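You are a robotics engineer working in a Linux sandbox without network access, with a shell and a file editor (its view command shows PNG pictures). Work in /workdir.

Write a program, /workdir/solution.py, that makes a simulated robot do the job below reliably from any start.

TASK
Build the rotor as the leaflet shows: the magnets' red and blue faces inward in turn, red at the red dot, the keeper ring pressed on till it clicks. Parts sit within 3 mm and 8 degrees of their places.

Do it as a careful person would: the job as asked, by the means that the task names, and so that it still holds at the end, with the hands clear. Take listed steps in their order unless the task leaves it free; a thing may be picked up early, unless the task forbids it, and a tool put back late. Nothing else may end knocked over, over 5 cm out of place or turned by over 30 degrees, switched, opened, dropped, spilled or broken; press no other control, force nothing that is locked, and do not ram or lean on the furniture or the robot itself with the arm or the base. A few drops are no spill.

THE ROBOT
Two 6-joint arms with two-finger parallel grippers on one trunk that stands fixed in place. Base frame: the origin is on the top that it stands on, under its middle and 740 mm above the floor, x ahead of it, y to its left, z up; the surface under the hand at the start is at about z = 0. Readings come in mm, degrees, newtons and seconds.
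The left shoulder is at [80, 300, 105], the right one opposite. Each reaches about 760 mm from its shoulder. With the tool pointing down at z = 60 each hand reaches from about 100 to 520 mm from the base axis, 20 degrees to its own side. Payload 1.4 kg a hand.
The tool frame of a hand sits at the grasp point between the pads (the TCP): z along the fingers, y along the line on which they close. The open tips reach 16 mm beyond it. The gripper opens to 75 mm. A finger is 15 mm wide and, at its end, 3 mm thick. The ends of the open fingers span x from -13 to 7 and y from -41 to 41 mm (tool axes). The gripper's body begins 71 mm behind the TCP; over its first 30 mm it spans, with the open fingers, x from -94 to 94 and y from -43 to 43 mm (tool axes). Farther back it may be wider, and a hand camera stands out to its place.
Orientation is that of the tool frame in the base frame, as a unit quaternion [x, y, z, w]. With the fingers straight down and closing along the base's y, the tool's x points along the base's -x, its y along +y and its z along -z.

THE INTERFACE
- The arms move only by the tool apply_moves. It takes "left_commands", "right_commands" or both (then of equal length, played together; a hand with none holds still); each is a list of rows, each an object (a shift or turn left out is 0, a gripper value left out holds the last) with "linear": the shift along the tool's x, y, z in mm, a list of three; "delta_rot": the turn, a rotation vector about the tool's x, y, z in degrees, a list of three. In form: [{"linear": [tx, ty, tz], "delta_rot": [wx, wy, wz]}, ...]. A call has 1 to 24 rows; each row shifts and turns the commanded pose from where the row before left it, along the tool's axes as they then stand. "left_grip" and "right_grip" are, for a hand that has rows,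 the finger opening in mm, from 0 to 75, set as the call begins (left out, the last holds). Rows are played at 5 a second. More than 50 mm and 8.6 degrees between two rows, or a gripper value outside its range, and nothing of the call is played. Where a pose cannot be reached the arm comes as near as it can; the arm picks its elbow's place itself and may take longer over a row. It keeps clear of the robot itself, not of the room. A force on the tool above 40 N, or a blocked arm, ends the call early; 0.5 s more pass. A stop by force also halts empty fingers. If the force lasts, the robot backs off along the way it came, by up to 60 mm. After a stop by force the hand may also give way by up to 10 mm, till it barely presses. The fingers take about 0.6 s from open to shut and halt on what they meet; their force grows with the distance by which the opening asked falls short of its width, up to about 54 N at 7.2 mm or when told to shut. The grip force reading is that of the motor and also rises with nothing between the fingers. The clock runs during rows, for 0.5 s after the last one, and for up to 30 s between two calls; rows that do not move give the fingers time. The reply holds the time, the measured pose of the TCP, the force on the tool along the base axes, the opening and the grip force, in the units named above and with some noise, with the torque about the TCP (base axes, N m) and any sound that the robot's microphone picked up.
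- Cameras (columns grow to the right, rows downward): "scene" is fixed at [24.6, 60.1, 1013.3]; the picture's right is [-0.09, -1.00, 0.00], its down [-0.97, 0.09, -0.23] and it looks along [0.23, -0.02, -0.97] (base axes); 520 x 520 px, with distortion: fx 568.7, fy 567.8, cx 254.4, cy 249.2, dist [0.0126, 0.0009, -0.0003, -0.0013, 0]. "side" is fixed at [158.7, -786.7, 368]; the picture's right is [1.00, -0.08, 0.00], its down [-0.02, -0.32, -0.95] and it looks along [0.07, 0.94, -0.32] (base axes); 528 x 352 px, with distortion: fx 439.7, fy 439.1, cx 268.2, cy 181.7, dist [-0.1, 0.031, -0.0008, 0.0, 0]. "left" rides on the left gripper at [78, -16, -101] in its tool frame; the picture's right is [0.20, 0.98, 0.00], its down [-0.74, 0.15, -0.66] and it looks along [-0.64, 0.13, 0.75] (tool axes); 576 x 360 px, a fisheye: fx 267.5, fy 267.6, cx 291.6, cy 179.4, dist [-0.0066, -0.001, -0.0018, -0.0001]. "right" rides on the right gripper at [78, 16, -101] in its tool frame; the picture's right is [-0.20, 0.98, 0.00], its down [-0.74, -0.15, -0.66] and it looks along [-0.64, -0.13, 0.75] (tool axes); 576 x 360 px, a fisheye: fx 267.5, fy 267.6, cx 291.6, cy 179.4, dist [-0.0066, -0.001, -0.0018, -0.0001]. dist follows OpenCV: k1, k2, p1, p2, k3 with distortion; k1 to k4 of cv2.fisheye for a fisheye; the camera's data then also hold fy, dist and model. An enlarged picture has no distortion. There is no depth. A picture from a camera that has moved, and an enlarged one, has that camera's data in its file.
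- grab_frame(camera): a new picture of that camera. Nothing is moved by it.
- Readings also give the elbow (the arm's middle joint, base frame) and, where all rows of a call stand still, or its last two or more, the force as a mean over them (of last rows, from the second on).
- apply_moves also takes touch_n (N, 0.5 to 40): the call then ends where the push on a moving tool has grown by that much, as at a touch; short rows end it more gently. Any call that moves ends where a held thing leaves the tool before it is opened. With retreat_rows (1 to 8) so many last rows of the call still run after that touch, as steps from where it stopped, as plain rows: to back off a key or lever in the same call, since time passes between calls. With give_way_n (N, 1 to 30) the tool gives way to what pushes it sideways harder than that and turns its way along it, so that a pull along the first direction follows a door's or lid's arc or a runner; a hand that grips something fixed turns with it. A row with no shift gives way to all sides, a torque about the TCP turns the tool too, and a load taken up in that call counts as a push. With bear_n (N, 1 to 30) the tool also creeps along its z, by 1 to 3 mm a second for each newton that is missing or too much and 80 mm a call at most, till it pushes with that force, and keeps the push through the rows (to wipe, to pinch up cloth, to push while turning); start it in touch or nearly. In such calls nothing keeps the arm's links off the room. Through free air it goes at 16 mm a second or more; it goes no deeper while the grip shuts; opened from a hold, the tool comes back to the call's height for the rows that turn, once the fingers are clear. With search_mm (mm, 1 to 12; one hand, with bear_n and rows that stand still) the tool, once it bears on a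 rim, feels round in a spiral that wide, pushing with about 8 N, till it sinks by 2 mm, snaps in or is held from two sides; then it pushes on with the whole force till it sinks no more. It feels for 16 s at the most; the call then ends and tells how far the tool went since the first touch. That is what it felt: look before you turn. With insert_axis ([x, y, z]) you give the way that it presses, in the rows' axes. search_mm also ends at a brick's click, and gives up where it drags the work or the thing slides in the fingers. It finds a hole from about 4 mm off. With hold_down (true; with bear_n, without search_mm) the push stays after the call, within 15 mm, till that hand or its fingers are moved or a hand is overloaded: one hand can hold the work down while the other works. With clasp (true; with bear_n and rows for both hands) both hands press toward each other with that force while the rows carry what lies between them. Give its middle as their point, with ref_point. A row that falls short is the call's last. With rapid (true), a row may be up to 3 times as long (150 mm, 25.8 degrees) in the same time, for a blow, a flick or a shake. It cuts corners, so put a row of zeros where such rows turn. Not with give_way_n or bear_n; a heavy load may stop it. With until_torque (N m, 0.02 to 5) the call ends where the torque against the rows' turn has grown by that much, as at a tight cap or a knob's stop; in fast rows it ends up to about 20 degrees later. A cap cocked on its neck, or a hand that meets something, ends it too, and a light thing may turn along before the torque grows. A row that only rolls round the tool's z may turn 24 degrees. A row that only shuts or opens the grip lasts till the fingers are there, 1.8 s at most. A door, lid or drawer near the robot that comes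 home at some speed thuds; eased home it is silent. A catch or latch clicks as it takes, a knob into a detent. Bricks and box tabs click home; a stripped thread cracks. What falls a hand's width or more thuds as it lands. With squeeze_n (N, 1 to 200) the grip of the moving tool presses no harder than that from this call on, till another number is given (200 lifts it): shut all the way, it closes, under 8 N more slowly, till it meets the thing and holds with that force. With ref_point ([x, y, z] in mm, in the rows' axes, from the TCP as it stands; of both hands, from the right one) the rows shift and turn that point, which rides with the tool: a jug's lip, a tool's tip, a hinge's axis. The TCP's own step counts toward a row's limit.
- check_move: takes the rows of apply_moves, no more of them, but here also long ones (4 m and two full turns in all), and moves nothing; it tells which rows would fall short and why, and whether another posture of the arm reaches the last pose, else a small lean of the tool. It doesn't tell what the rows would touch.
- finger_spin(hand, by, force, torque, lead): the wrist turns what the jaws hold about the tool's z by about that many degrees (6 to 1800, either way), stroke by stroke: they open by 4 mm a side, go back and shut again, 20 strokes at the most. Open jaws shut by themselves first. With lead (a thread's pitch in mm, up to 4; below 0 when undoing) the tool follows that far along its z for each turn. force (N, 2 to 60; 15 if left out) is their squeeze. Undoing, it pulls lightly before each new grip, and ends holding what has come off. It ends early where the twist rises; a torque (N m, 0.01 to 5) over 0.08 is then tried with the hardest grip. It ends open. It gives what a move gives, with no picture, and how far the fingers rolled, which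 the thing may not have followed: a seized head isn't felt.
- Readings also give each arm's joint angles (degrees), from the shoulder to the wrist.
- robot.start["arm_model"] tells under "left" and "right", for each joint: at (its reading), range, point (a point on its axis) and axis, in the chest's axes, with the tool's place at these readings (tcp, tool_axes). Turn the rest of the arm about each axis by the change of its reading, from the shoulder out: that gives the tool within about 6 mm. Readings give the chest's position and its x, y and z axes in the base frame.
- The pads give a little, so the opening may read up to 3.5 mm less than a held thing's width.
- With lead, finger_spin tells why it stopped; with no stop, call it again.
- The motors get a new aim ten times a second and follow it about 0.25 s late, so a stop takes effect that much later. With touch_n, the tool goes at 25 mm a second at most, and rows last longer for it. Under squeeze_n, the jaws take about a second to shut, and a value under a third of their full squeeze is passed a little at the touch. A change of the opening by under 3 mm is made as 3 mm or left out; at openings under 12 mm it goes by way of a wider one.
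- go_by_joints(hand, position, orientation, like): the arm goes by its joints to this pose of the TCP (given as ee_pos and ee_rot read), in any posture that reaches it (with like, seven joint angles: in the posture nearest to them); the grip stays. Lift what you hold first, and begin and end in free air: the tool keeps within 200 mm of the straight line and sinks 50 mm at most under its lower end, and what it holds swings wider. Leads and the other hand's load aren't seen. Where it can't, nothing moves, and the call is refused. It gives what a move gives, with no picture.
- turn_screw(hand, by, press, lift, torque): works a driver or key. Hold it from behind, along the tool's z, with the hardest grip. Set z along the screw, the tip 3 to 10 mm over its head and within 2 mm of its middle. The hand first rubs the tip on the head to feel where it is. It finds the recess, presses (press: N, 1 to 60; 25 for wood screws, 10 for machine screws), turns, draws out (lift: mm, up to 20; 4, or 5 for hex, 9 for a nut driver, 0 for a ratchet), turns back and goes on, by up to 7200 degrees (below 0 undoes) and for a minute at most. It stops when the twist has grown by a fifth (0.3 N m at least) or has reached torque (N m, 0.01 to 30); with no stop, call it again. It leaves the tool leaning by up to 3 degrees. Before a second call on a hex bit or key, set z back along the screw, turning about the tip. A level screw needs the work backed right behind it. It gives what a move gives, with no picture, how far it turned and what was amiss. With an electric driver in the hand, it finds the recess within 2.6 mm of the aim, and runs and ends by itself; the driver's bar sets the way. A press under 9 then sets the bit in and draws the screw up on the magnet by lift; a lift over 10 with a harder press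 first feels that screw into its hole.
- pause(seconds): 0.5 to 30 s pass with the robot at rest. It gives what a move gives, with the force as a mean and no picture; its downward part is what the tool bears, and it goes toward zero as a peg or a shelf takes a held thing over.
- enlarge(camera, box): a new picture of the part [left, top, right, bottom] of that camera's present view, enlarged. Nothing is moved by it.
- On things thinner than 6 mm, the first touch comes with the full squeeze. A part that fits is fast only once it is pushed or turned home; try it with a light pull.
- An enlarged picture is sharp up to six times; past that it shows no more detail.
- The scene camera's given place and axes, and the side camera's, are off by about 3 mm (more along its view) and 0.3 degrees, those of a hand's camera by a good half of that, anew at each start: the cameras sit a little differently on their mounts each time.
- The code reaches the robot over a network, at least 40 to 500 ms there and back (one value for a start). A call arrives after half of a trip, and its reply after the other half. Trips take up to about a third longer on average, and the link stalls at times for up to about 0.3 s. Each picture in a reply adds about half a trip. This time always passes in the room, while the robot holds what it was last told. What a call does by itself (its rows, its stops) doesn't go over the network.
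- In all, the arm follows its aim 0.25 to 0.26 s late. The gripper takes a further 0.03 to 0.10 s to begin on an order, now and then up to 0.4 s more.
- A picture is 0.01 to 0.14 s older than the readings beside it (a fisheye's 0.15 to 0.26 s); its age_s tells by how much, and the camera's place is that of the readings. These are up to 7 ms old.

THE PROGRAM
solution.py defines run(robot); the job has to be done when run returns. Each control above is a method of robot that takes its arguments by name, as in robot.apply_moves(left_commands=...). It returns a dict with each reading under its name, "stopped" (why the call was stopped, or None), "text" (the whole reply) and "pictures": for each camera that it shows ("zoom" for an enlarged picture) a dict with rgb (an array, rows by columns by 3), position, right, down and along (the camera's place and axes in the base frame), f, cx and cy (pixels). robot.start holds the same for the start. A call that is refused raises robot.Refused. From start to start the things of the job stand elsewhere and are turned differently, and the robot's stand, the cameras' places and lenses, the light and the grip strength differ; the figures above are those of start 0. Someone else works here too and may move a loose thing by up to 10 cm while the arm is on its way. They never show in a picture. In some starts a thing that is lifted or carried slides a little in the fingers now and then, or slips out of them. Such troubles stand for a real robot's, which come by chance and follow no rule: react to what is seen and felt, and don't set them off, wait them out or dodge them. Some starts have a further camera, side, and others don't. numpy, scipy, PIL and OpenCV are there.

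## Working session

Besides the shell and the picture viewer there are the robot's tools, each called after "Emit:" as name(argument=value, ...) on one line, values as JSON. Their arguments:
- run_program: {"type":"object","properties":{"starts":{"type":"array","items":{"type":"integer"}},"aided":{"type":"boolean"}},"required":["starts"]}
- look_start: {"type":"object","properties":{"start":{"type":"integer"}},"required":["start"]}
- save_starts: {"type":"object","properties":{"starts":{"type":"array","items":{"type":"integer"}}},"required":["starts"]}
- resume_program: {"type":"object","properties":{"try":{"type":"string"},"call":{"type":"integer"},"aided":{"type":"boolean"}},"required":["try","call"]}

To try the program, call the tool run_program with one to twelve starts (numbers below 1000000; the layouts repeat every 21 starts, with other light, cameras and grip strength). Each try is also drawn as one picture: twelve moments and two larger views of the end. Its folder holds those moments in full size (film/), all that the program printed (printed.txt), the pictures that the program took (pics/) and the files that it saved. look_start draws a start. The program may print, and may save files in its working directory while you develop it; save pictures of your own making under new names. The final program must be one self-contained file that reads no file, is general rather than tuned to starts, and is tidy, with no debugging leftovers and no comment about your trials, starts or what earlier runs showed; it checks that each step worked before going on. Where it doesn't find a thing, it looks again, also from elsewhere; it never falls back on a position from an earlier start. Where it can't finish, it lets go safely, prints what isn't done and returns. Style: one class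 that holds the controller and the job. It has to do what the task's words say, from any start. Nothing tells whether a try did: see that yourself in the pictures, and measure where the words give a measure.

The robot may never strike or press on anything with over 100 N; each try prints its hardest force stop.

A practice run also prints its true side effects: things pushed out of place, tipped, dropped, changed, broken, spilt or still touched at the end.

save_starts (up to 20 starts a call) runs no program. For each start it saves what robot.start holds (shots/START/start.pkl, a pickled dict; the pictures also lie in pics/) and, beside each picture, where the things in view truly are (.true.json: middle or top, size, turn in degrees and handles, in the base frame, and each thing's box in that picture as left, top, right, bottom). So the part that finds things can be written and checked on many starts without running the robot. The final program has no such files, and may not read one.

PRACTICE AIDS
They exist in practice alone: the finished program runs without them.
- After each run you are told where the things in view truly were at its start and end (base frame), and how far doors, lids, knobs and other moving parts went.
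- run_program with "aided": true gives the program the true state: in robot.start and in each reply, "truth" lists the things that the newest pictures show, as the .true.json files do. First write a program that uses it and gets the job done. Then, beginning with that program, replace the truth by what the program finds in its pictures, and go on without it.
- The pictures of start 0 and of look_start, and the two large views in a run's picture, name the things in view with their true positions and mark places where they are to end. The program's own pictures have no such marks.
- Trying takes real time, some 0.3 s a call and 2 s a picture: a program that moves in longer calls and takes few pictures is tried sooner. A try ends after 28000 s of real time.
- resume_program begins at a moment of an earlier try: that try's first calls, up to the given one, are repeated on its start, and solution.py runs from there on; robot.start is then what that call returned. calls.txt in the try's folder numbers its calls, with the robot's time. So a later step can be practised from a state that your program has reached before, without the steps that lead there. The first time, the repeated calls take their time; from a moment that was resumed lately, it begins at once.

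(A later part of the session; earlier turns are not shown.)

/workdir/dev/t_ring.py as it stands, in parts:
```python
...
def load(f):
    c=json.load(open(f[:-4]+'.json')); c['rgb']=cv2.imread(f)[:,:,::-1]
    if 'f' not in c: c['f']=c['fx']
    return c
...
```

```bash
cd /workdir && awk -F'[][ ]+' '$2<=466' runs/049_start46/log.txt | grep -E "mv r|try r" | cut -c1-360 | tail -22; echo; awk -F'[][ ]+' '$2>=800 && $2<=1080' runs/049_start42/log.txt | grep -E "mv r|DONE|MISS" | grep -E -B1 -A2 '!!|MISS' | cut -c1-330 | head -60
```

```text
[  141 p30]   mv r 3 tip [369.  -22.3  51. ] tilt [-13.5  -2.8] yaw 90.5 w 4.00 F [-1.0, -2.9, -0.9] 
[  141 p30] try r 1 [ -5.3  -4.4 -17. ] bias [ 0.9  2.5 -2.5  2.5  2.5  1.6] fr [ 5.1 16.2  8.1  9.9  9.9  8.1]
[  143 p30]   mv r 3 tip [374.1 -24.4  52.9] tilt [-13.1  -3. ] yaw 90.3 w 4.00 F [-2.7, -3.8, -1.9] 
[  143 p30] try r 2 [ -0.3  -6.6 -15.2] bias [ 1.1  2.5 -2.5  2.5  2.5  1.8] fr [ 4.1 16.2  8.1  9.9  9.9  8.1]
[  145 p32]   mv r 3 tip [369.1 -22.3  51.3] tilt [-13.4  -2.7] yaw 90.3 w 4.00 F [-0.7, -1.5, -1.8] 
[  145 p32] try r 0 [ -5.3  -4.5 -16.4] bias [ 1.1  2.5 -2.5  2.5  2.5  1.7] fr [ 4.  16.2  8.1  9.9  9.9  7.6]
[  147 p32]   mv r 3 tip [373.3 -22.4  54. ] tilt [-12.9  -3.1] yaw 91.0 w 4.00 F [-2.6, -2.4, -2.7] 
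[  147 p32] try r 1 [ -1.2  -4.7 -13.7] bias [ 1.1  2.5 -2.5  2.5  2.5  2. ] fr [ 3.6 16.2  8.1  9.9  9.9  6. ]
[  148 p32]   mv r 3 tip [371.3 -20.2  53.7] tilt [-12.9  -3.2] yaw 90.6 w 4.00 F [-4.3, -7.1, -2.4] 
[  148 p32] try r 2 [ -3.2  -2.6 -13.9] bias [ 1.1  2.5 -2.5  2.5  2.5  2. ] fr [ 3.5 16.2  8.1  9.9  9.9  6.2]
[  150 p34]   mv r 3 tip [374.2 -15.7  46. ] tilt [-12.4  -3.1] yaw 90.3 w 4.00 F [-4.8, -8.6, -2.3] 
[  152 p34]   mv r 3 tip [375.4 -20.6  41.3] tilt [-13.7  -2.9] yaw 89.6 w 4.00 F [-14.0, -15.8, 0.1] 
[  153 p34]   mv r 2 tip [373.3 -17.8  40.9] tilt [-13.5  -2.7] yaw 89.8 w 4.00 F [-4.7, -2.7, 4.3] 
[  155 p35]   mv r 2 tip [377.6 -17.9  41.7] tilt [-8.8 -4.5] yaw 89.6 w 4.00 F [4.9, 6.3, 2.4] 
[  156 p35]   mv r 4 tip [373.5 -17.8  41.2] tilt [-8.7 -3.4] yaw 89.6 w 13.90 F [1.7, 3.3, 2.7] 
[  158 p35]   mv r 5 tip [373.1 -20.9  56.8] tilt [-4.8 -2.9] yaw 89.7 w 13.90 F [2.8, 4.5, -0.1] 
[  159 p35]   mv r 3 tip [371.4 -23.2  58.3] tilt [-0.7 -2.2] yaw 89.9 w 13.90 F [2.0, 2.5, 0.6] 
[  161 p35]   mv r 2 tip [371.4 -23.3  58.2] tilt [-0.7 -2.2] yaw 89.8 w 29.80 F [1.0, 3.1, 0.1] 
[  163 p37]   mv r 3 tip [362.7 -30.8  57.8] tilt [ 3.7 -0.7] yaw 90.1 w 29.80 F [1.3, 2.6, -0.3] 
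[  169 p37]   mv r 24 tip [ 250.5 -528.4   71.1] tilt [6.9 0.3] yaw -45.0 w 29.80 F [-2.8, 2.8, -0.7] 
[  464 p88]   mv r 25 tip [ 240.1 -297.2   40.9] tilt [ 6.7 -1.5] yaw 90.3 w 23.90 F [2.4, 1.2, 0.5] 
[  465 p88]   mv r 1 tip [ 239.9 -297.2   40.9] tilt [ 6.6 -1.6] yaw 90.5 w 23.90 F [1.5, 0.0, 1.2] 

[  816 p133]   mv r 34 tip [ 297.3 -333.8   78.6] tilt [  0.4 -40.7] yaw -42.5 w 22.80 F [1.2, -2.6, 1.2] 
[  819 p133]   mv r 10 tip [ 294.1 -323.    82.4] tilt [ -1.3 -51.7] yaw -7.3 w 22.80 F [1.2, 0.0, 0.1]  !!right hand out of reach, approached as far as the arm can: row 9 (row 9: the arm would meet the robot's body; short by 2.0 mm and 4.0 degrees)
[  822 p133]   mv r 5 tip [ 290.7 -322.5   48.8] tilt [ -0.1 -52.8] yaw 0.3 w 22.80 F [1.2, -1.1, 1.1] 
[  823 p133]   mv r 2 tip [ 289.9 -320.2   43.4] tilt [  0.2 -51.6] yaw 0.0 w 22.80 F [-0.4, -1.4, 0.7] 
--
[  852 p133]   mv r 4 tip [ 288.5 -320.    11.8] tilt [  0.6 -50.9] yaw -0.3 w 38.80 F [-1.8, 0.4, -1.1] 
[  854 p133]   mv r 8 tip [ 285.9 -319.7   46.8] tilt [  0.6 -50.5] yaw -0.5 w 38.80 F [0.7, 0.3, -1.9]  !!right hand out of reach, approached as far as the arm can: row 5 (row 5: the arm would meet the robot's body; short by 9.0 mm and 0.0 degrees)
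[  855 p133]   mv r 4 tip [ 285.9 -319.7   46.8] tilt [  0.6 -50.5] yaw -0.5 w 38.80 F [0.5, -0.1, -1.4]  !!right hand out of reach, approached as far as the arm can: row 1 (row 1: the arm would meet the robot's body; short by 11.0 mm and 0.0 degrees)
[  856 p133]   mv r 4 tip [ 285.9 -319.7   46.8] tilt [  0.6 -50.5] yaw -0.5 w 38.80 F [0.7, 0.4, -1.1]  !!right hand out of reach, approached as far as the arm can: row 1 (row 1: the arm would meet the robot's body; short by 12.0 mm and 0.0 degrees)
[  857 p133]   mv r 4 tip [ 285.9 -319.7   46.8] tilt [  0.6 -50.5] yaw -0.5 w 38.80 F [1.2, 1.1, -1.0]  !!right hand out of reach, approached as far as the arm can: row 1 (row 1: the arm would meet the robot's body; short by 12.0 mm and 0.0 degrees)
[  859 p133]   mv r 4 tip [ 286.3 -319.2   47.3] tilt [  0.7 -50.6] yaw -0.3 w 38.80 F [0.3, -1.0, -0.5]  !!right hand out of reach, approached as far as the arm can: row 1 (row 1: the arm would meet the robot's body; short by 14.0 mm and 0.0 degrees)
[  860 p133]   mv r 4 tip [ 286.3 -319.2   47.3] tilt [  0.7 -50.6] yaw -0.3 w 38.80 F [0.8, -0.8, 0.0]  !!right hand out of reach, approached as far as the arm can: row 1 (row 1: the arm would meet the robot's body; short by 13.0 mm and 0.0 degrees)
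[  861 p133]   mv r 4 tip [ 286.3 -319.2   47.3] tilt [  0.7 -50.6] yaw -0.3 w 38.80 F [0.3, -0.6, -0.7]  !!right hand out of reach, approached as far as the arm can: row 1 (row 1: the arm would meet the robot's body; short by 14.0 mm and 0.0 degrees)
[  863 p133]   mv r 4 tip [ 286.3 -319.2   47.3] tilt [  0.7 -50.6] yaw -0.3 w 38.80 F [0.2, -0.1, -0.1]  !!right hand out of reach, approached as far as the arm can: row 1 (row 1: the arm would meet the robot's body; short by 13.0 mm and 0.0 degrees)
[  865 p133]   mv r 17 tip [ 286.3 -319.2   47.3] tilt [  0.7 -50.6] yaw -0.3 w 38.80 F [0.3, -0.9, -0.4]  !!right hand out of reach, approached as far as the arm can: row 1 (row 1: the arm would meet the robot's body; short by 14.0 mm and 5.0 degrees)
[  880 p137]   mv r 4 tip [ 286.3 -319.2   47.3] tilt [  0.7 -50.6] yaw -0.3 w 38.80 F [0.4, -1.1, 0.3]  !!right hand out of reach, approached as far as the arm can: row 1 (row 1: the arm would meet the robot's body; short by 13.0 mm and 0.0 degrees)
[  881 p137]   mv r 4 tip [ 286.3 -319.2   47.3] tilt [  0.7 -50.6] yaw -0.3 w 38.80 F [-0.4, -0.8, -0.7]  !!right hand out of reach, approached as far as the arm can: row 1 (row 1: the arm would meet the robot's body; short by 14.0 mm and 0.0 degrees)
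[  882 p137]   mv r 4 tip [ 286.3 -319.2   47.3] tilt [  0.7 -50.6] yaw -0.3 w 38.80 F [0.0, -1.0, -0.3]  !!right hand out of reach, approached as far as the arm can: row 1 (row 1: the arm would meet the robot's body; short by 14.0 mm and 0.0 degrees)
[  884 p137]   mv r 4 tip [ 286.3 -319.2   47.3] tilt [  0.7 -50.6] yaw -0.3 w 38.80 F [1.4, -0.2, -0.4]  !!right hand out of reach, approached as far as the arm can: row 1 (row 1: the arm would meet the robot's body; short by 14.0 mm and 0.0 degrees)
[  886 p137]   mv r 13 tip [ 286.3 -319.2   47.3] tilt [  0.7 -50.6] yaw -0.3 w 38.80 F [1.0, 0.2, 0.2]  !!right hand out of reach, approached as far as the arm can: row 1 (row 1: the arm would meet the robot's body; short by 13.0 mm and 6.0 degrees)
[  889 p138]   mv r 4 tip [ 286.3 -319.2   47.3] tilt [  0.7 -50.6] yaw -0.3 w 38.80 F [0.4, -0.6, -0.5]  !!right hand out of reach, approached as far as the arm can: row 1 (row 1: the arm would meet the robot's body; short by 13.0 mm and 0.0 degrees)
[  890 p138]   mv r 4 tip [ 286.3 -319.2   47.3] tilt [  0.7 -50.6] yaw -0.3 w 38.80 F [0.6, 0.3, 0.2]  !!right hand out of reach, approached as far as the arm can: row 1 (row 1: the arm would meet the robot's body; short by 14.0 mm and 0.0 degrees)
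[  891 p138]   mv r 4 tip [ 286.3 -319.2   47.3] tilt [  0.7 -50.6] yaw -0.3 w 38.80 F [0.4, -1.2, -0.4]  !!right hand out of reach, approached as far as the arm can: row 1 (row 1: the arm would meet the robot's body; short by 14.0 mm and 0.0 degrees)
[  892 p138]   mv r 4 tip [ 286.3 -319.2   47.3] tilt [  0.7 -50.6] yaw -0.3 w 38.80 F [0.6, 0.3, 0.3]  !!right hand out of reach, approached as far as the arm can: row 1 (row 1: the arm would meet the robot's body; short by 14.0 mm and 0.0 degrees)
[  895 p138]   mv r 12 tip [ 290.6 -315.5   44.1] tilt [  1.2 -51.4] yaw -0.9 w 74.80 F [0.4, -1.7, 0.4]  !!right hand out of reach, approached as far as the arm can: row 1 (row 1: the arm would meet the robot's body; short by 4.0 mm and 6.0 degrees)
[  904 p140]   mv r 5 tip [ 283.5 -316.8   44.6] tilt [  1.4 -42.7] yaw 1.0 w 74.80 F [0.6, -0.3, 1.0]  !!right hand out of reach, approached as far as the arm can: row 1 (row 1: the arm would meet the robot's body; short by 11.0 mm and 0.0 degrees)
[  905 p140]   mv r 5 tip [ 283.5 -316.8   44.6] tilt [  1.4 -42.7] yaw 1.0 w 74.80 F [1.3, -1.0, -0.2]  !!right hand out of reach, approached as far as the arm can: row 1 (row 1: the arm would meet the robot's body; short by 11.0 mm and 0.0 degrees)
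[  906 p140]   mv r 5 tip [ 283.5 -316.8   44.6] tilt [  1.4 -42.7] yaw 1.0 w 74.80 F [-0.2, -1.4, -0.2]  !!right hand out of reach, approached as far as the arm can: row 1 (row 1: the arm would meet the robot's body; short by 11.0 mm and 0.0 degrees)
[  907 p140]   mv r 5 tip [ 283.5 -316.8   44.6] tilt [  1.4 -42.7] yaw 1.0 w 74.80 F [1.1, -0.4, 1.0]  !!right hand out of reach, approached as far as the arm can: row 1 (row 1: the arm would meet the robot's body; short by 12.0 mm and 0.0 degrees)
[  909 p140]   mv r 20 tip [ 290.6 -315.5   44.1] tilt [  1.2 -51.4] yaw -0.9 w 74.80 F [-0.2, -2.8, -0.1]  !!right hand out of reach, approached as far as the arm can: row 1 (row 1: the arm would meet the robot's body; short by 2.0 mm and 5.0 degrees)
[  918 p142]   mv r 5 tip [ 283.5 -316.8   44.6] tilt [  1.3 -42.7] yaw 1.0 w 74.80 F [0.2, -2.2, -1.4]  !!right hand out of reach, approached as far as the arm can: row 1 (row 1: the arm would meet the robot's body; short by 11.0 mm and 0.0 degrees)
[  919 p142]   mv r 5 tip [ 283.5 -316.8   44.6] tilt [  1.3 -42.7] yaw 1.0 w 74.80 F [0.5, -1.0, 0.7]  !!right hand out of reach, approached as far as the arm can: row 1 (row 1: the arm would meet the robot's body; short by 11.0 mm and 0.0 degrees)
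[  920 p142]   mv r 5 tip [ 283.5 -316.8   44.6] tilt [  1.3 -42.7] yaw 1.0 w 74.80 F [0.4, -0.7, 0.0]  !!right hand out of reach, approached as far as the arm can: row 1 (row 1: the arm would meet the robot's body; short by 11.0 mm and 0.0 degrees)
[  921 p142]   mv r 5 tip [ 283.5 -316.8   44.6] tilt [  1.3 -42.7] yaw 1.0 w 74.80 F [0.2, -0.8, 0.2]  !!right hand out of reach, approached as far as the arm can: row 1 (row 1: the arm would meet the robot's body; short by 12.0 mm and 0.0 degrees)
[  923 p142]   mv r 20 tip [ 289.8 -316.1   43. ] tilt [  1.  -51.2] yaw -1.4 w 74.80 F [0.4, 1.2, -0.2]  !!right hand out of reach, approached as far as the arm can: row 1 (row 1: the arm would meet the robot's body; short by 4.0 mm and 6.0 degrees)
[  934 p145]   mv r 5 tip [ 283.4 -316.6   45.1] tilt [  1.3 -42.8] yaw 0.8 w 74.80 F [1.0, 0.3, 0.4]  !!right hand out of reach, approached as far as the arm can: row 1 (row 1: the arm would meet the robot's body; short by 12.0 mm and 0.0 degrees)
[  935 p145]   mv r 5 tip [ 283.4 -316.6   45.1] tilt [  1.3 -42.8] yaw 0.8 w 74.80 F [1.1, 0.8, 0.1]  !!right hand out of reach, approached as far as the arm can: row 1 (row 1: the arm would meet the robot's body; short by 12.0 mm and 0.0 degrees)
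[  936 p145]   mv r 5 tip [ 283.4 -316.6   45.1] tilt [  1.3 -42.8] yaw 0.8 w 74.80 F [1.0, 0.9, 0.1]  !!right hand out of reach, approached as far as the arm can: row 1 (row 1: the arm would meet the robot's body; short by 12.0 mm and 0.0 degrees)
[  938 p145]   mv r 5 tip [ 283.4 -316.6   45.1] tilt [  1.3 -42.8] yaw 0.8 w 74.80 F [1.5, 0.1, 0.4]  !!right hand out of reach, approached as far as the arm can: row 1 (row 1: the arm would meet the robot's body; short by 11.0 mm and 0.0 degrees)
[  940 p145]   mv r 11 tip [ 283.3 -316.9   45.1] tilt [  1.4 -42.8] yaw 0.7 w 34.70 F [0.9, 1.3, -0.7]  !!right hand out of reach, approached as far as the arm can: row 1 (row 1: the arm would meet the robot's body; short by 3.0 mm and 6.0 degrees)
[  943 p145]   mv r 11 tip [ 283.3 -316.9   45.1] tilt [  1.4 -42.8] yaw 0.7 w 34.70 F [0.9, 0.3, 0.5]  !!right hand out of reach, approached as far as the arm can: row 1 (row 1: the arm would meet the robot's body; short by 1.0 mm and 6.0 degrees)
[  944 p145]   mv r 11 tip [ 283.3 -316.9   45.1] tilt [  1.4 -42.8] yaw 0.7 w 34.70 F [1.3, 1.3, 1.0]  !!right hand out of reach, approached as far as the arm can: row 1 (row 1: the arm would meet the robot's body; short by 2.0 mm and 6.0 degrees)
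[  945 p145]   mv r 11 tip [ 283.3 -316.9   45.1] tilt [  1.4 -42.8] yaw 0.7 w 34.70 F [-0.1, 0.9, 0.5]  !!right hand out of reach, approached as far as the arm can: row 1 (row 1: the arm would meet the robot's body; short by 2.0 mm and 7.0 degrees)
[  946 p145]   mv r 11 tip [ 283.3 -316.9   45.1] tilt [  1.4 -42.8] yaw 0.7 w 34.70 F [1.0, 0.4, -0.6]  !!right hand out of reach, approached as far as the arm can: row 1 (row 1: the arm would meet the robot's body; short by 3.0 mm and 8.0 degrees)
[  947 p145]   mv r 11 tip [ 283.3 -316.9   45.1] tilt [  1.4 -42.8] yaw 0.7 w 34.70 F [0.7, -0.1, -0.3]  !!right hand out of reach, approached as far as the arm can: row 1 (row 1: the arm would meet the robot's body; short by 3.0 mm and 8.0 degrees)
[  950 p147]   mv r 12 tip [ 282.9 -316.7   45. ] tilt [  1.3 -42.6] yaw 0.7 w 34.70 F [1.0, 1.3, 0.7]  !!right hand out of reach, approached as far as the arm can: row 1 (row 1: the arm would meet the robot's body; short by 2.0 mm and 4.0 degrees)
[  951 p147]   mv r 12 tip [ 282.9 -316.7   45. ] tilt [  1.3 -42.6] yaw 0.7 w 34.70 F [0.6, 1.0, 0.1]  !!right hand out of reach, approached as far as the arm can: row 1 (row 1: the arm would meet the robot's body; short by 2.0 mm and 5.0 degrees)
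[  952 p147]   mv r 12 tip [ 282.9 -316.7   45. ] tilt [  1.3 -42.6] yaw 0.7 w 34.70 F [1.2, 1.4, 0.7]  !!right hand out of reach, approached as far as the arm can: row 1 (row 1: the arm would meet the robot's body; short by 2.0 mm and 5.0 degrees)
[  954 p147]   mv r 12 tip [ 282.9 -316.7   45. ] tilt [  1.3 -42.6] yaw 0.7 w 34.70 F [2.4, 0.4, -0.9]  !!right hand out of reach, approached as far as the arm can: row 1 (row 1: the arm would meet the robot's body; short by 2.0 mm and 5.0 degrees)
[  955 p147]   mv r 12 tip [ 282.9 -316.7   45. ] tilt [  1.3 -42.6] yaw 0.7 w 34.70 F [0.6, 1.2, 0.3]  !!right hand out of reach, approached as far as the arm can: row 1 (row 1: the arm would meet the robot's body; short by 2.0 mm and 5.0 degrees)
[  956 p147]   mv r 12 tip [ 282.9 -316.7   45. ] tilt [  1.3 -42.6] yaw 0.7 w 34.70 F [0.8, 0.0, 0.4]  !!right hand out of reach, approached as far as the arm can: row 1 (row 1: the arm would meet the robot's body; short by 3.0 mm and 5.0 degrees)
[  958 p147]   mv r 6 tip [ 282.8 -316.6   45.2] tilt [  1.1 -42.6] yaw 0.6 w 0.00 F [0.9, 0.1, 0.2] 
[  958 p147] MISSED the fingers did not close on the part
[  959 p147]   mv r 2 tip [ 282.8 -316.6   45.2] tilt [  1.1 -42.6] yaw 0.6 w 0.00 F [0.6, -0.8, 0.4] 
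[  961 p147]   mv r 4 tip [ 282.9 -316.6   45.2] tilt [  1.3 -42.6] yaw 0.7 w 11.90 F [0.5, -0.8, -0.4] 
[  962 p147]   mv r 5 tip [ 282.9 -316.6   45.2] tilt [  1.3 -42.6] yaw 0.7 w 11.90 F [0.8, 0.6, -0.3]  !!right hand out of reach, approached as far as the arm can: row 1 (row 1: the arm would meet the robot's body; short by 16.0 mm and 1.0 degrees)
[  964 p147]   mv r 5 tip [ 282.9 -316.6   45.2] tilt [  1.3 -42.6] yaw 0.7 w 11.90 F [1.4, 0.6, 0.2]  !!right hand out of reach, approached as far as the arm can: row 1 (row 1: the arm would meet the robot's body; short by 16.0 mm and 1.0 degrees)
[  965 p147]   mv r 5 tip [ 282.9 -316.6   45.2] tilt [  1.3 -42.6] yaw 0.7 w 11.90 F [1.1, 0.5, 0.0]  !!right hand out of reach, approached as far as the arm can: row 1 (row 1: the arm would meet the robot's body; short by 17.0 mm and 1.0 degrees)
[  966 p147]   mv r 5 tip [ 282.9 -316.6   45.2] tilt [  1.3 -42.6] yaw 0.7 w 11.90 F [0.6, 0.5, 0.0]  !!right hand out of reach, approached as far as the arm can: row 1 (row 1: the arm would meet the robot's body; short by 16.0 mm and 1.0 degrees)
[  968 p147]   mv r 5 tip [ 282.7 -316.3   44.9] tilt [  1.2 -42.5] yaw 0.7 w 11.90 F [0.5, -1.0, 0.2]  !!right hand out of reach, approached as far as the arm can: row 1 (row 1: the arm would meet the robot's body; short by 13.0 mm and 1.0 degrees)
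```

```bash
cd /workdir && awk -F'[][ ]+' '$2<=141' runs/049_start46/log.txt | grep -E "mv r|try r|DROP|DONE|MISS" | cut -c1-250 | tail -52
```

```text
[   13 p6]   mv r 18 tip [296.4 -54.9  96.1] tilt [ 3.5 -3.5] yaw 45.8 w 75.00 F [-1.6, -2.2, -1.0] 
[   18 p7]   mv r 16 tip [ 249.4 -523.2  131.8] tilt [-0.4  0.6] yaw -45.1 w 75.00 F [-1.8, 2.1, -1.5] 
[   86 p16]   mv r 22 tip [ 243.2 -328.2   72.8] tilt [ 0.3 -0.4] yaw 90.1 w 24.50 F [0.6, 1.0, 0.8] 
[   88 p17]   mv r 4 tip [ 244.1 -331.3   46.6] tilt [-0.  -0.7] yaw 89.8 w 24.50 F [1.4, 1.5, 2.1] 
[   88 p17] try r 0 [ 0.6 -1.5  1.6] bias [ 0.1  0.2 -0.   0.  -0.   0. ] fr [2.1 7.7 4.4 5.2 5.5 4.2]
[   89 p18]   mv r 2 tip [ 242.6 -330.8   40.2] tilt [-0.3  0.5] yaw 90.3 w 24.50 F [-0.2, -1.2, 0.9] 
[   89 p18] try r 0 [-0.5 -1.  -1.8] bias [ 0.2  0.  -0.1  0.1 -0.1  0.1] fr [2.3 6.6 4.2 5.1 5.1 4.6]
[   90 p18]   mv r 2 tip [ 243.2 -329.7   42.6] tilt [ 0.2 -0.1] yaw 89.9 w 24.50 F [-0.2, -0.9, -0.7] 
[   90 p18] try r 1 [-0.1 -0.   0.6] bias [ 0.2  0.1 -0.   0.  -0.   0.1] fr [2.4 6.3 4.1 4.9 4.7 4.5]
[   92 p18]   mv r 5 tip [ 243.6 -328.8   27.9] tilt [-0.1  0.1] yaw 90.3 w 24.50 F [0.2, 0.1, 1.9] 
[   94 p18]   mv r 6 tip [ 243.1 -329.    27.4] tilt [0.  0.2] yaw 90.3 w 4.00 F [0.8, -0.5, 0.7] 
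[   94 p18] DROP 17.61
[   96 p18]   mv r 4 tip [ 242.3 -327.8   43.9] tilt [-0.1  0.3] yaw 90.5 w 4.00 F [0.0, -0.8, -2.0] 
[   97 p18]   mv r 2 tip [ 242.5 -327.8   44.2] tilt [0.1 0.3] yaw 90.6 w 13.00 F [1.2, -0.9, -1.1] 
[   97 p18] MISSED dropped on purpose
[   99 p18]   mv r 4 tip [ 242.5 -327.9   44.2] tilt [0.1 0.3] yaw 90.6 w 25.10 F [-0.2, -1.1, -1.9] 
[  101 p18]   mv r 4 tip [ 242.1 -326.8   71.9] tilt [0.1 0.3] yaw 90.8 w 25.10 F [1.0, 0.4, -0.9] 
[  102 p18]   mv r 2 tip [ 243.8 -328.7   61. ] tilt [-0.   0.1] yaw 90.3 w 30.10 F [-0.4, 1.2, 0.4] 
[  104 p20]   mv r 3 tip [ 242.7 -327.4   71.1] tilt [0.4 0.3] yaw 90.6 w 30.10 F [0.2, -0.5, -1.8] 
[  105 p20]   mv r 2 tip [ 243.3 -329.3   71.9] tilt [ 0.1 -0.1] yaw 89.9 w 23.90 F [-0.6, -0.8, -0.4] 
[  108 p21]   mv r 4 tip [ 243.1 -328.    44.2] tilt [0.4 0.3] yaw 90.3 w 23.90 F [0.2, -0.2, 0.9] 
[  108 p21] try r 0 [-0.1  1.6 -0.8] bias [ 0.2  0.  -0.   0.   0.1  0.1] fr [2.2 5.8 4.1 5.  5.6 4.6]
[  110 p22]   mv r 2 tip [ 243.2 -328.5   43. ] tilt [-0.3 -0.2] yaw 90.1 w 23.90 F [0.9, 0.0, 1.2] 
[  110 p22] try r 0 [-0.2  1.3  1. ] bias [-0.   0.1 -0.   0.   0.  -0.1] fr [1.2 5.3 4.1 5.1 5.  3.1]
[  111 p22]   mv r 2 tip [ 242.8 -329.4   41.3] tilt [0.1 0.2] yaw 90.2 w 23.90 F [-0.5, 0.7, 1.0] 
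[  111 p22] try r 1 [-0.4  0.3 -0.7] bias [-0.   0.  -0.   0.   0.  -0.1] fr [1.2 5.  4.1 5.1 4.7 2.9]
[  113 p22]   mv r 5 tip [ 243.3 -330.    28.4] tilt [-0.   0.2] yaw 90.1 w 23.90 F [0.7, 1.2, 1.9] 
[  115 p22]   mv r 6 tip [ 243.3 -329.6   28.1] tilt [-0.   0.2] yaw 90.2 w 4.00 F [-1.1, 1.0, 0.9] 
[  117 p22]   mv r 8 tip [ 242.9 -329.3   70.3] tilt [0.  0.3] yaw 90.4 w 4.00 F [0.7, -0.8, -0.2] 
[  121 p22]   mv r 14 tip [376.8 -24.   73.9] tilt [ 0.1 -0.3] yaw 90.6 w 4.00 F [-3.5, -4.4, -1.9] 
[  124 p24]   mv r 7 tip [374.1 -19.9  63.8] tilt [-9.4 -2. ] yaw 90.6 w 4.00 F [-0.1, -0.2, 0.1] 
[  124 p24] try r 0 [ 0.2 -2.9 -5. ] bias [ 0.3  0.3 -0.3  0.3  0.3  0.2] fr [3.2 7.  6.1 7.1 6.7 4.9]
[  126 p24]   mv r 3 tip [373.3 -18.2  63.6] tilt [-9.6 -2.3] yaw 90.6 w 4.00 F [-1.7, -4.1, -1.7] 
[  126 p24] try r 1 [-0.8 -1.1 -5.1] bias [ 0.5  0.6 -0.6  0.6  0.6  0.5] fr [5.  9.  8.1 9.1 8.7 6.9]
[  127 p24]   mv r 3 tip [373.1 -14.6  63.8] tilt [-9.4 -2.9] yaw 90.4 w 4.00 F [-3.7, -6.1, -2.9] 
[  127 p24] try r 2 [-1.1  2.4 -5. ] bias [ 0.7  0.9 -0.9  0.9  0.9  0.8] fr [ 5.4 11.   8.1  9.9  9.9  8.1]
[  130 p26]   mv r 3 tip [370.6 -16.4  59.3] tilt [-10.6  -2.4] yaw 90.4 w 4.00 F [-0.8, -1.7, -0.9] 
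[  130 p26] try r 0 [-3.6  0.9 -9.3] bias [ 0.7  1.2 -1.2  1.2  1.2  1. ] fr [ 5.4 13.   8.1  9.9  9.9  8.1]
[  131 p26]   mv r 3 tip [372.  -15.   62.4] tilt [-10.3  -3.2] yaw 90.3 w 4.00 F [-4.3, -6.9, -2.6] 
[  131 p26] try r 1 [-2.4  2.2 -6.2] bias [ 0.8  1.5 -1.5  1.5  1.5  1.2] fr [ 5.4 15.   8.1  9.9  9.9  8.1]
[  132 p26]   mv r 3 tip [370.8 -17.8  59.7] tilt [-11.2  -2.9] yaw 90.4 w 4.00 F [-0.9, -1.6, -0.4] 
[  132 p26] try r 2 [-3.6 -0.4 -8.9] bias [ 0.8  1.8 -1.8  1.8  1.8  1.4] fr [ 5.4 16.2  8.1  9.9  9.9  8.1]
[  135 p28]   mv r 3 tip [370.4 -18.7  57.7] tilt [-11.8  -2.9] yaw 90.3 w 4.00 F [-3.4, -3.2, -1.5] 
[  135 p28] try r 0 [ -4.   -1.6 -10.7] bias [ 0.8  2.1 -2.1  2.1  2.1  1.4] fr [ 5.4 16.2  8.1  9.9  9.9  8.1]
[  136 p28]   mv r 3 tip [370.9 -20.5  55.2] tilt [-12.1  -2.6] yaw 90.2 w 4.00 F [-1.6, -2.5, -0.8] 
[  136 p28] try r 1 [ -3.4  -3.3 -13.2] bias [ 0.9  2.4 -2.4  2.4  2.4  1.5] fr [ 5.4 16.2  8.1  9.9  9.9  8.1]
[  138 p28]   mv r 3 tip [371.8 -19.1  55.1] tilt [-12.5  -3.2] yaw 90.3 w 4.00 F [-2.6, -4.8, -2.3] 
[  138 p28] try r 2 [ -2.7  -1.8 -13.3] bias [ 0.9  2.5 -2.5  2.5  2.5  1.5] fr [ 5.4 16.2  8.1  9.9  9.9  8.1]
[  140 p30]   mv r 3 tip [372.3 -21.8  53.5] tilt [-12.8  -3. ] yaw 90.4 w 4.00 F [-2.4, -3.7, -0.9] 
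[  140 p30] try r 0 [ -2.1  -4.1 -14.5] bias [ 1.   2.5 -2.5  2.5  2.5  1.6] fr [ 5.4 16.2  8.1  9.9  9.9  8.1]
[  141 p30]   mv r 3 tip [369.  -22.3  51. ] tilt [-13.5  -2.8] yaw 90.5 w 4.00 F [-1.0, -2.9, -0.9] 
[  141 p30] try r 1 [ -5.3  -4.4 -17. ] bias [ 0.9  2.5 -2.5  2.5  2.5  1.6] fr [ 5.1 16.2  8.1  9.9  9.9  8.1]
```

```bash
cd /workdir && awk -F'[][ ]+' '$2>=117 && $2<=131' runs/049_start46/log.txt | cut -c1-200 | head -40; grep "plan" runs/049_start46/log.txt | cut -c1-200; python3 - <<'E'
import pickle,glob,numpy as np
np.set_printoptions(suppress=True,precision=2,linewidth=200)
d=pickle.load(open(sorted(glob.glob('/workdir/runs/049_start46/state_missed*'))[0],'rb'))
a=d['arms']['right']; print(a.limits.T, a.at, a.offsets); print(a.points,a.axes)
E
```

```text
[  117 p22]   mv r 8 tip [ 242.9 -329.3   70.3] tilt [0.  0.3] yaw 90.4 w 4.00 F [0.7, -0.8, -0.2] 
[  121 p22]   mv r 14 tip [376.8 -24.   73.9] tilt [ 0.1 -0.3] yaw 90.6 w 4.00 F [-3.5, -4.4, -1.9] 
[  121 p23] fit [ 0.1  0.2 -0.6 -1.5 -0.4 -0.4] q 0.37 n 54
[  121 p23] fit [-0.   0.2 -0.1 -1.  -0.5 -0.2] q 0.34 n 56
[  121 p23] fit [ 0.2 -0.  -0.3  0.5 -0.1 -0.6] q 0.43 n 54
[  121 p23] fit [ 0.1 -0.1  0.3  1.   0.  -0.4] q 0.28 n 58
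[  121 p23] fit [-0.1  0.2  0.2 -0.8 -0.5  0.1] q 0.46 n 52
[  121 p23] fit [-0.1  0.   0.4  0.4 -0.4 -0.1] q 0.32 n 57
[  121 p23] fit [ 0.1  0.1 -0.6  0.1  0.1 -0.2] q 0.19 n 59
[  121 p23] fit [ 0.2 -0.1  0.2  6.  -0.4 -0.5] q 0.83 n 53
[  121 p23] fit [ 0.2 -0.1  0.2 -0.7 -0.1 -0.1] q 0.23 n 60
[  121 p23] fit [-0.2 -0.1  0.3 -0.1  0.   0.1] q 0.37 n 27
[  121 p23] held 0.65 moved [-0.4  1.2 -1.9] [-16.   -0.5  -0.4]
[  121 p24] fit [-0.2 -4.1 -2.4  0.1 -0.1 -0.1] q 0.95 n 244
[  121 p24] register [0.2 4.1 2.4] [-0.1  0.1  0.1]
[  124 p24]   mv r 7 tip [374.1 -19.9  63.8] tilt [-9.4 -2. ] yaw 90.6 w 4.00 F [-0.1, -0.2, 0.1] 
[  124 p24] try r 0 [ 0.2 -2.9 -5. ] bias [ 0.3  0.3 -0.3  0.3  0.3  0.2] fr [3.2 7.  6.1 7.1 6.7 4.9]
[  126 p24]   mv r 3 tip [373.3 -18.2  63.6] tilt [-9.6 -2.3] yaw 90.6 w 4.00 F [-1.7, -4.1, -1.7] 
[  126 p24] try r 1 [-0.8 -1.1 -5.1] bias [ 0.5  0.6 -0.6  0.6  0.6  0.5] fr [5.  9.  8.1 9.1 8.7 6.9]
[  127 p24]   mv r 3 tip [373.1 -14.6  63.8] tilt [-9.4 -2.9] yaw 90.4 w 4.00 F [-3.7, -6.1, -2.9] 
[  127 p24] try r 2 [-1.1  2.4 -5. ] bias [ 0.7  0.9 -0.9  0.9  0.9  0.8] fr [ 5.4 11.   8.1  9.9  9.9  8.1]
[  127 p25] fit [ 0.2  0.1  0.2  0.2 -0.1 -0.2] q 0.83 n 59
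[  127 p25] held 0.83 moved [0.2 0.1 0.2] [ 0.2 -0.1 -0.2]
[  127 p26] fit [-1.8 -2.2 -1.2 -0.4  0.5  0.1] q 0.93 n 275
[  127 p26] register [1.8 2.2 1.2] [ 0.4 -0.5 -0.1]
[  127 p26] line_up [ 1.7  7.5 -4.4] True
[  130 p26]   mv r 3 tip [370.6 -16.4  59.3] tilt [-10.6  -2.4] yaw 90.4 w 4.00 F [-0.8, -1.7, -0.9] 
[  130 p26] try r 0 [-3.6  0.9 -9.3] bias [ 0.7  1.2 -1.2  1.2  1.2  1. ] fr [ 5.4 13.   8.1  9.9  9.9  8.1]
[  131 p26]   mv r 3 tip [372.  -15.   62.4] tilt [-10.3  -3.2] yaw 90.3 w 4.00 F [-4.3, -6.9, -2.6] 
[  131 p26] try r 1 [-2.4  2.2 -6.2] bias [ 0.8  1.5 -1.5  1.5  1.5  1.2] fr [ 5.4 15.   8.1  9.9  9.9  8.1]
[   27 p9] plan ring 4.25 left 160.11 136.93
[   67 p16] plan 0:r0(0) 2:l0(0) 4:l0(0) 6:r0(0) 8:l0(0) 1:r0(0) 3:l0(0) 5:l0(0) 7:r0(0) 9:r0(0)
[[-148.  -88.    2.  -88.    2. -118.]
 [ 173.  118.  175.   88.  178.  118.]] [ 0.51 26.06 73.87 81.14 89.25  0.61] {'jig': array([-2.68,  3.11, -4.37,  4.91, -0.44, -1.94]), 'rack -1': array([-4.07,  5.42, -2.8 ,  0.8 , -1.57, -3.37])}
[[  59.9 -299.9   64. ]
 [  79.9 -299.7  104.9]
 [ 195.9 -298.7  342.1]
 [ 447.5 -296.4  359. ]
 [ 485.6 -296.1  284.2]
 [ 445.5 -296.   249.7]] [[ 0.    0.    1.  ]
 [-0.01  1.    0.  ]
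 [-0.01  1.    0.  ]
 [-0.01  1.    0.  ]
 [-1.   -0.01  0.02]
 [-0.02  0.01 -1.  ]]
```

```bash
cd /workdir && awk '$0 ~ /(11[7-9]|12[0-9])\.[0-9]/' runs/049_start46/calls.txt | head -14 | cut -c1-200; ls runs/049_start46/state*; head -c 600 runs/049_start46/printed.txt; grep -h "out of reach" runs/0[34][0-9]_start*/log.txt | sed -E 's/.*!!//; s/[0-9]+(\.[0-9]+)?/N/g' | sort | uniq -c | sort -rn | head
```

```text
66 117.2 s apply_moves
67 120.8 s apply_moves
68 121.1 s enlarge
69 121.8 s grab_frame
70 124.2 s apply_moves
71 125.7 s apply_moves
72 127.1 s apply_moves
73 127.4 s enlarge
74 127.9 s grab_frame
75 129.5 s apply_moves
runs/049_start46/state_missed_124.pkl
runs/049_start46/state_missed_174.pkl
runs/049_start46/state_missed_309.pkl
runs/049_start46/state_missed_334.pkl
runs/049_start46/state_missed_474.pkl
runs/049_start46/state_missed_51.pkl
Fitted.
    240 right hand out of reach, approached as far as the arm can: row N (row N: the arm would meet the robot's body; short by N mm and N degrees)
     16 left hand out of reach, approached as far as the arm can: row N (row N: joint N at its end (N is at the shoulder); short by N mm and N degrees)
     12 right hand out of reach, approached as far as the arm can: row N (row N: joint N at its end (N is at the shoulder); short by N mm and N degrees)
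      6 left hand out of reach, approached as far as the arm can: row N (row N: the arm would meet the robot's body; short by N mm and N degrees)
      3 right hand out of reach, approached as far as the arm can: row N (row N: the arm can't take that pose from this posture; short by N mm and N degrees)
```

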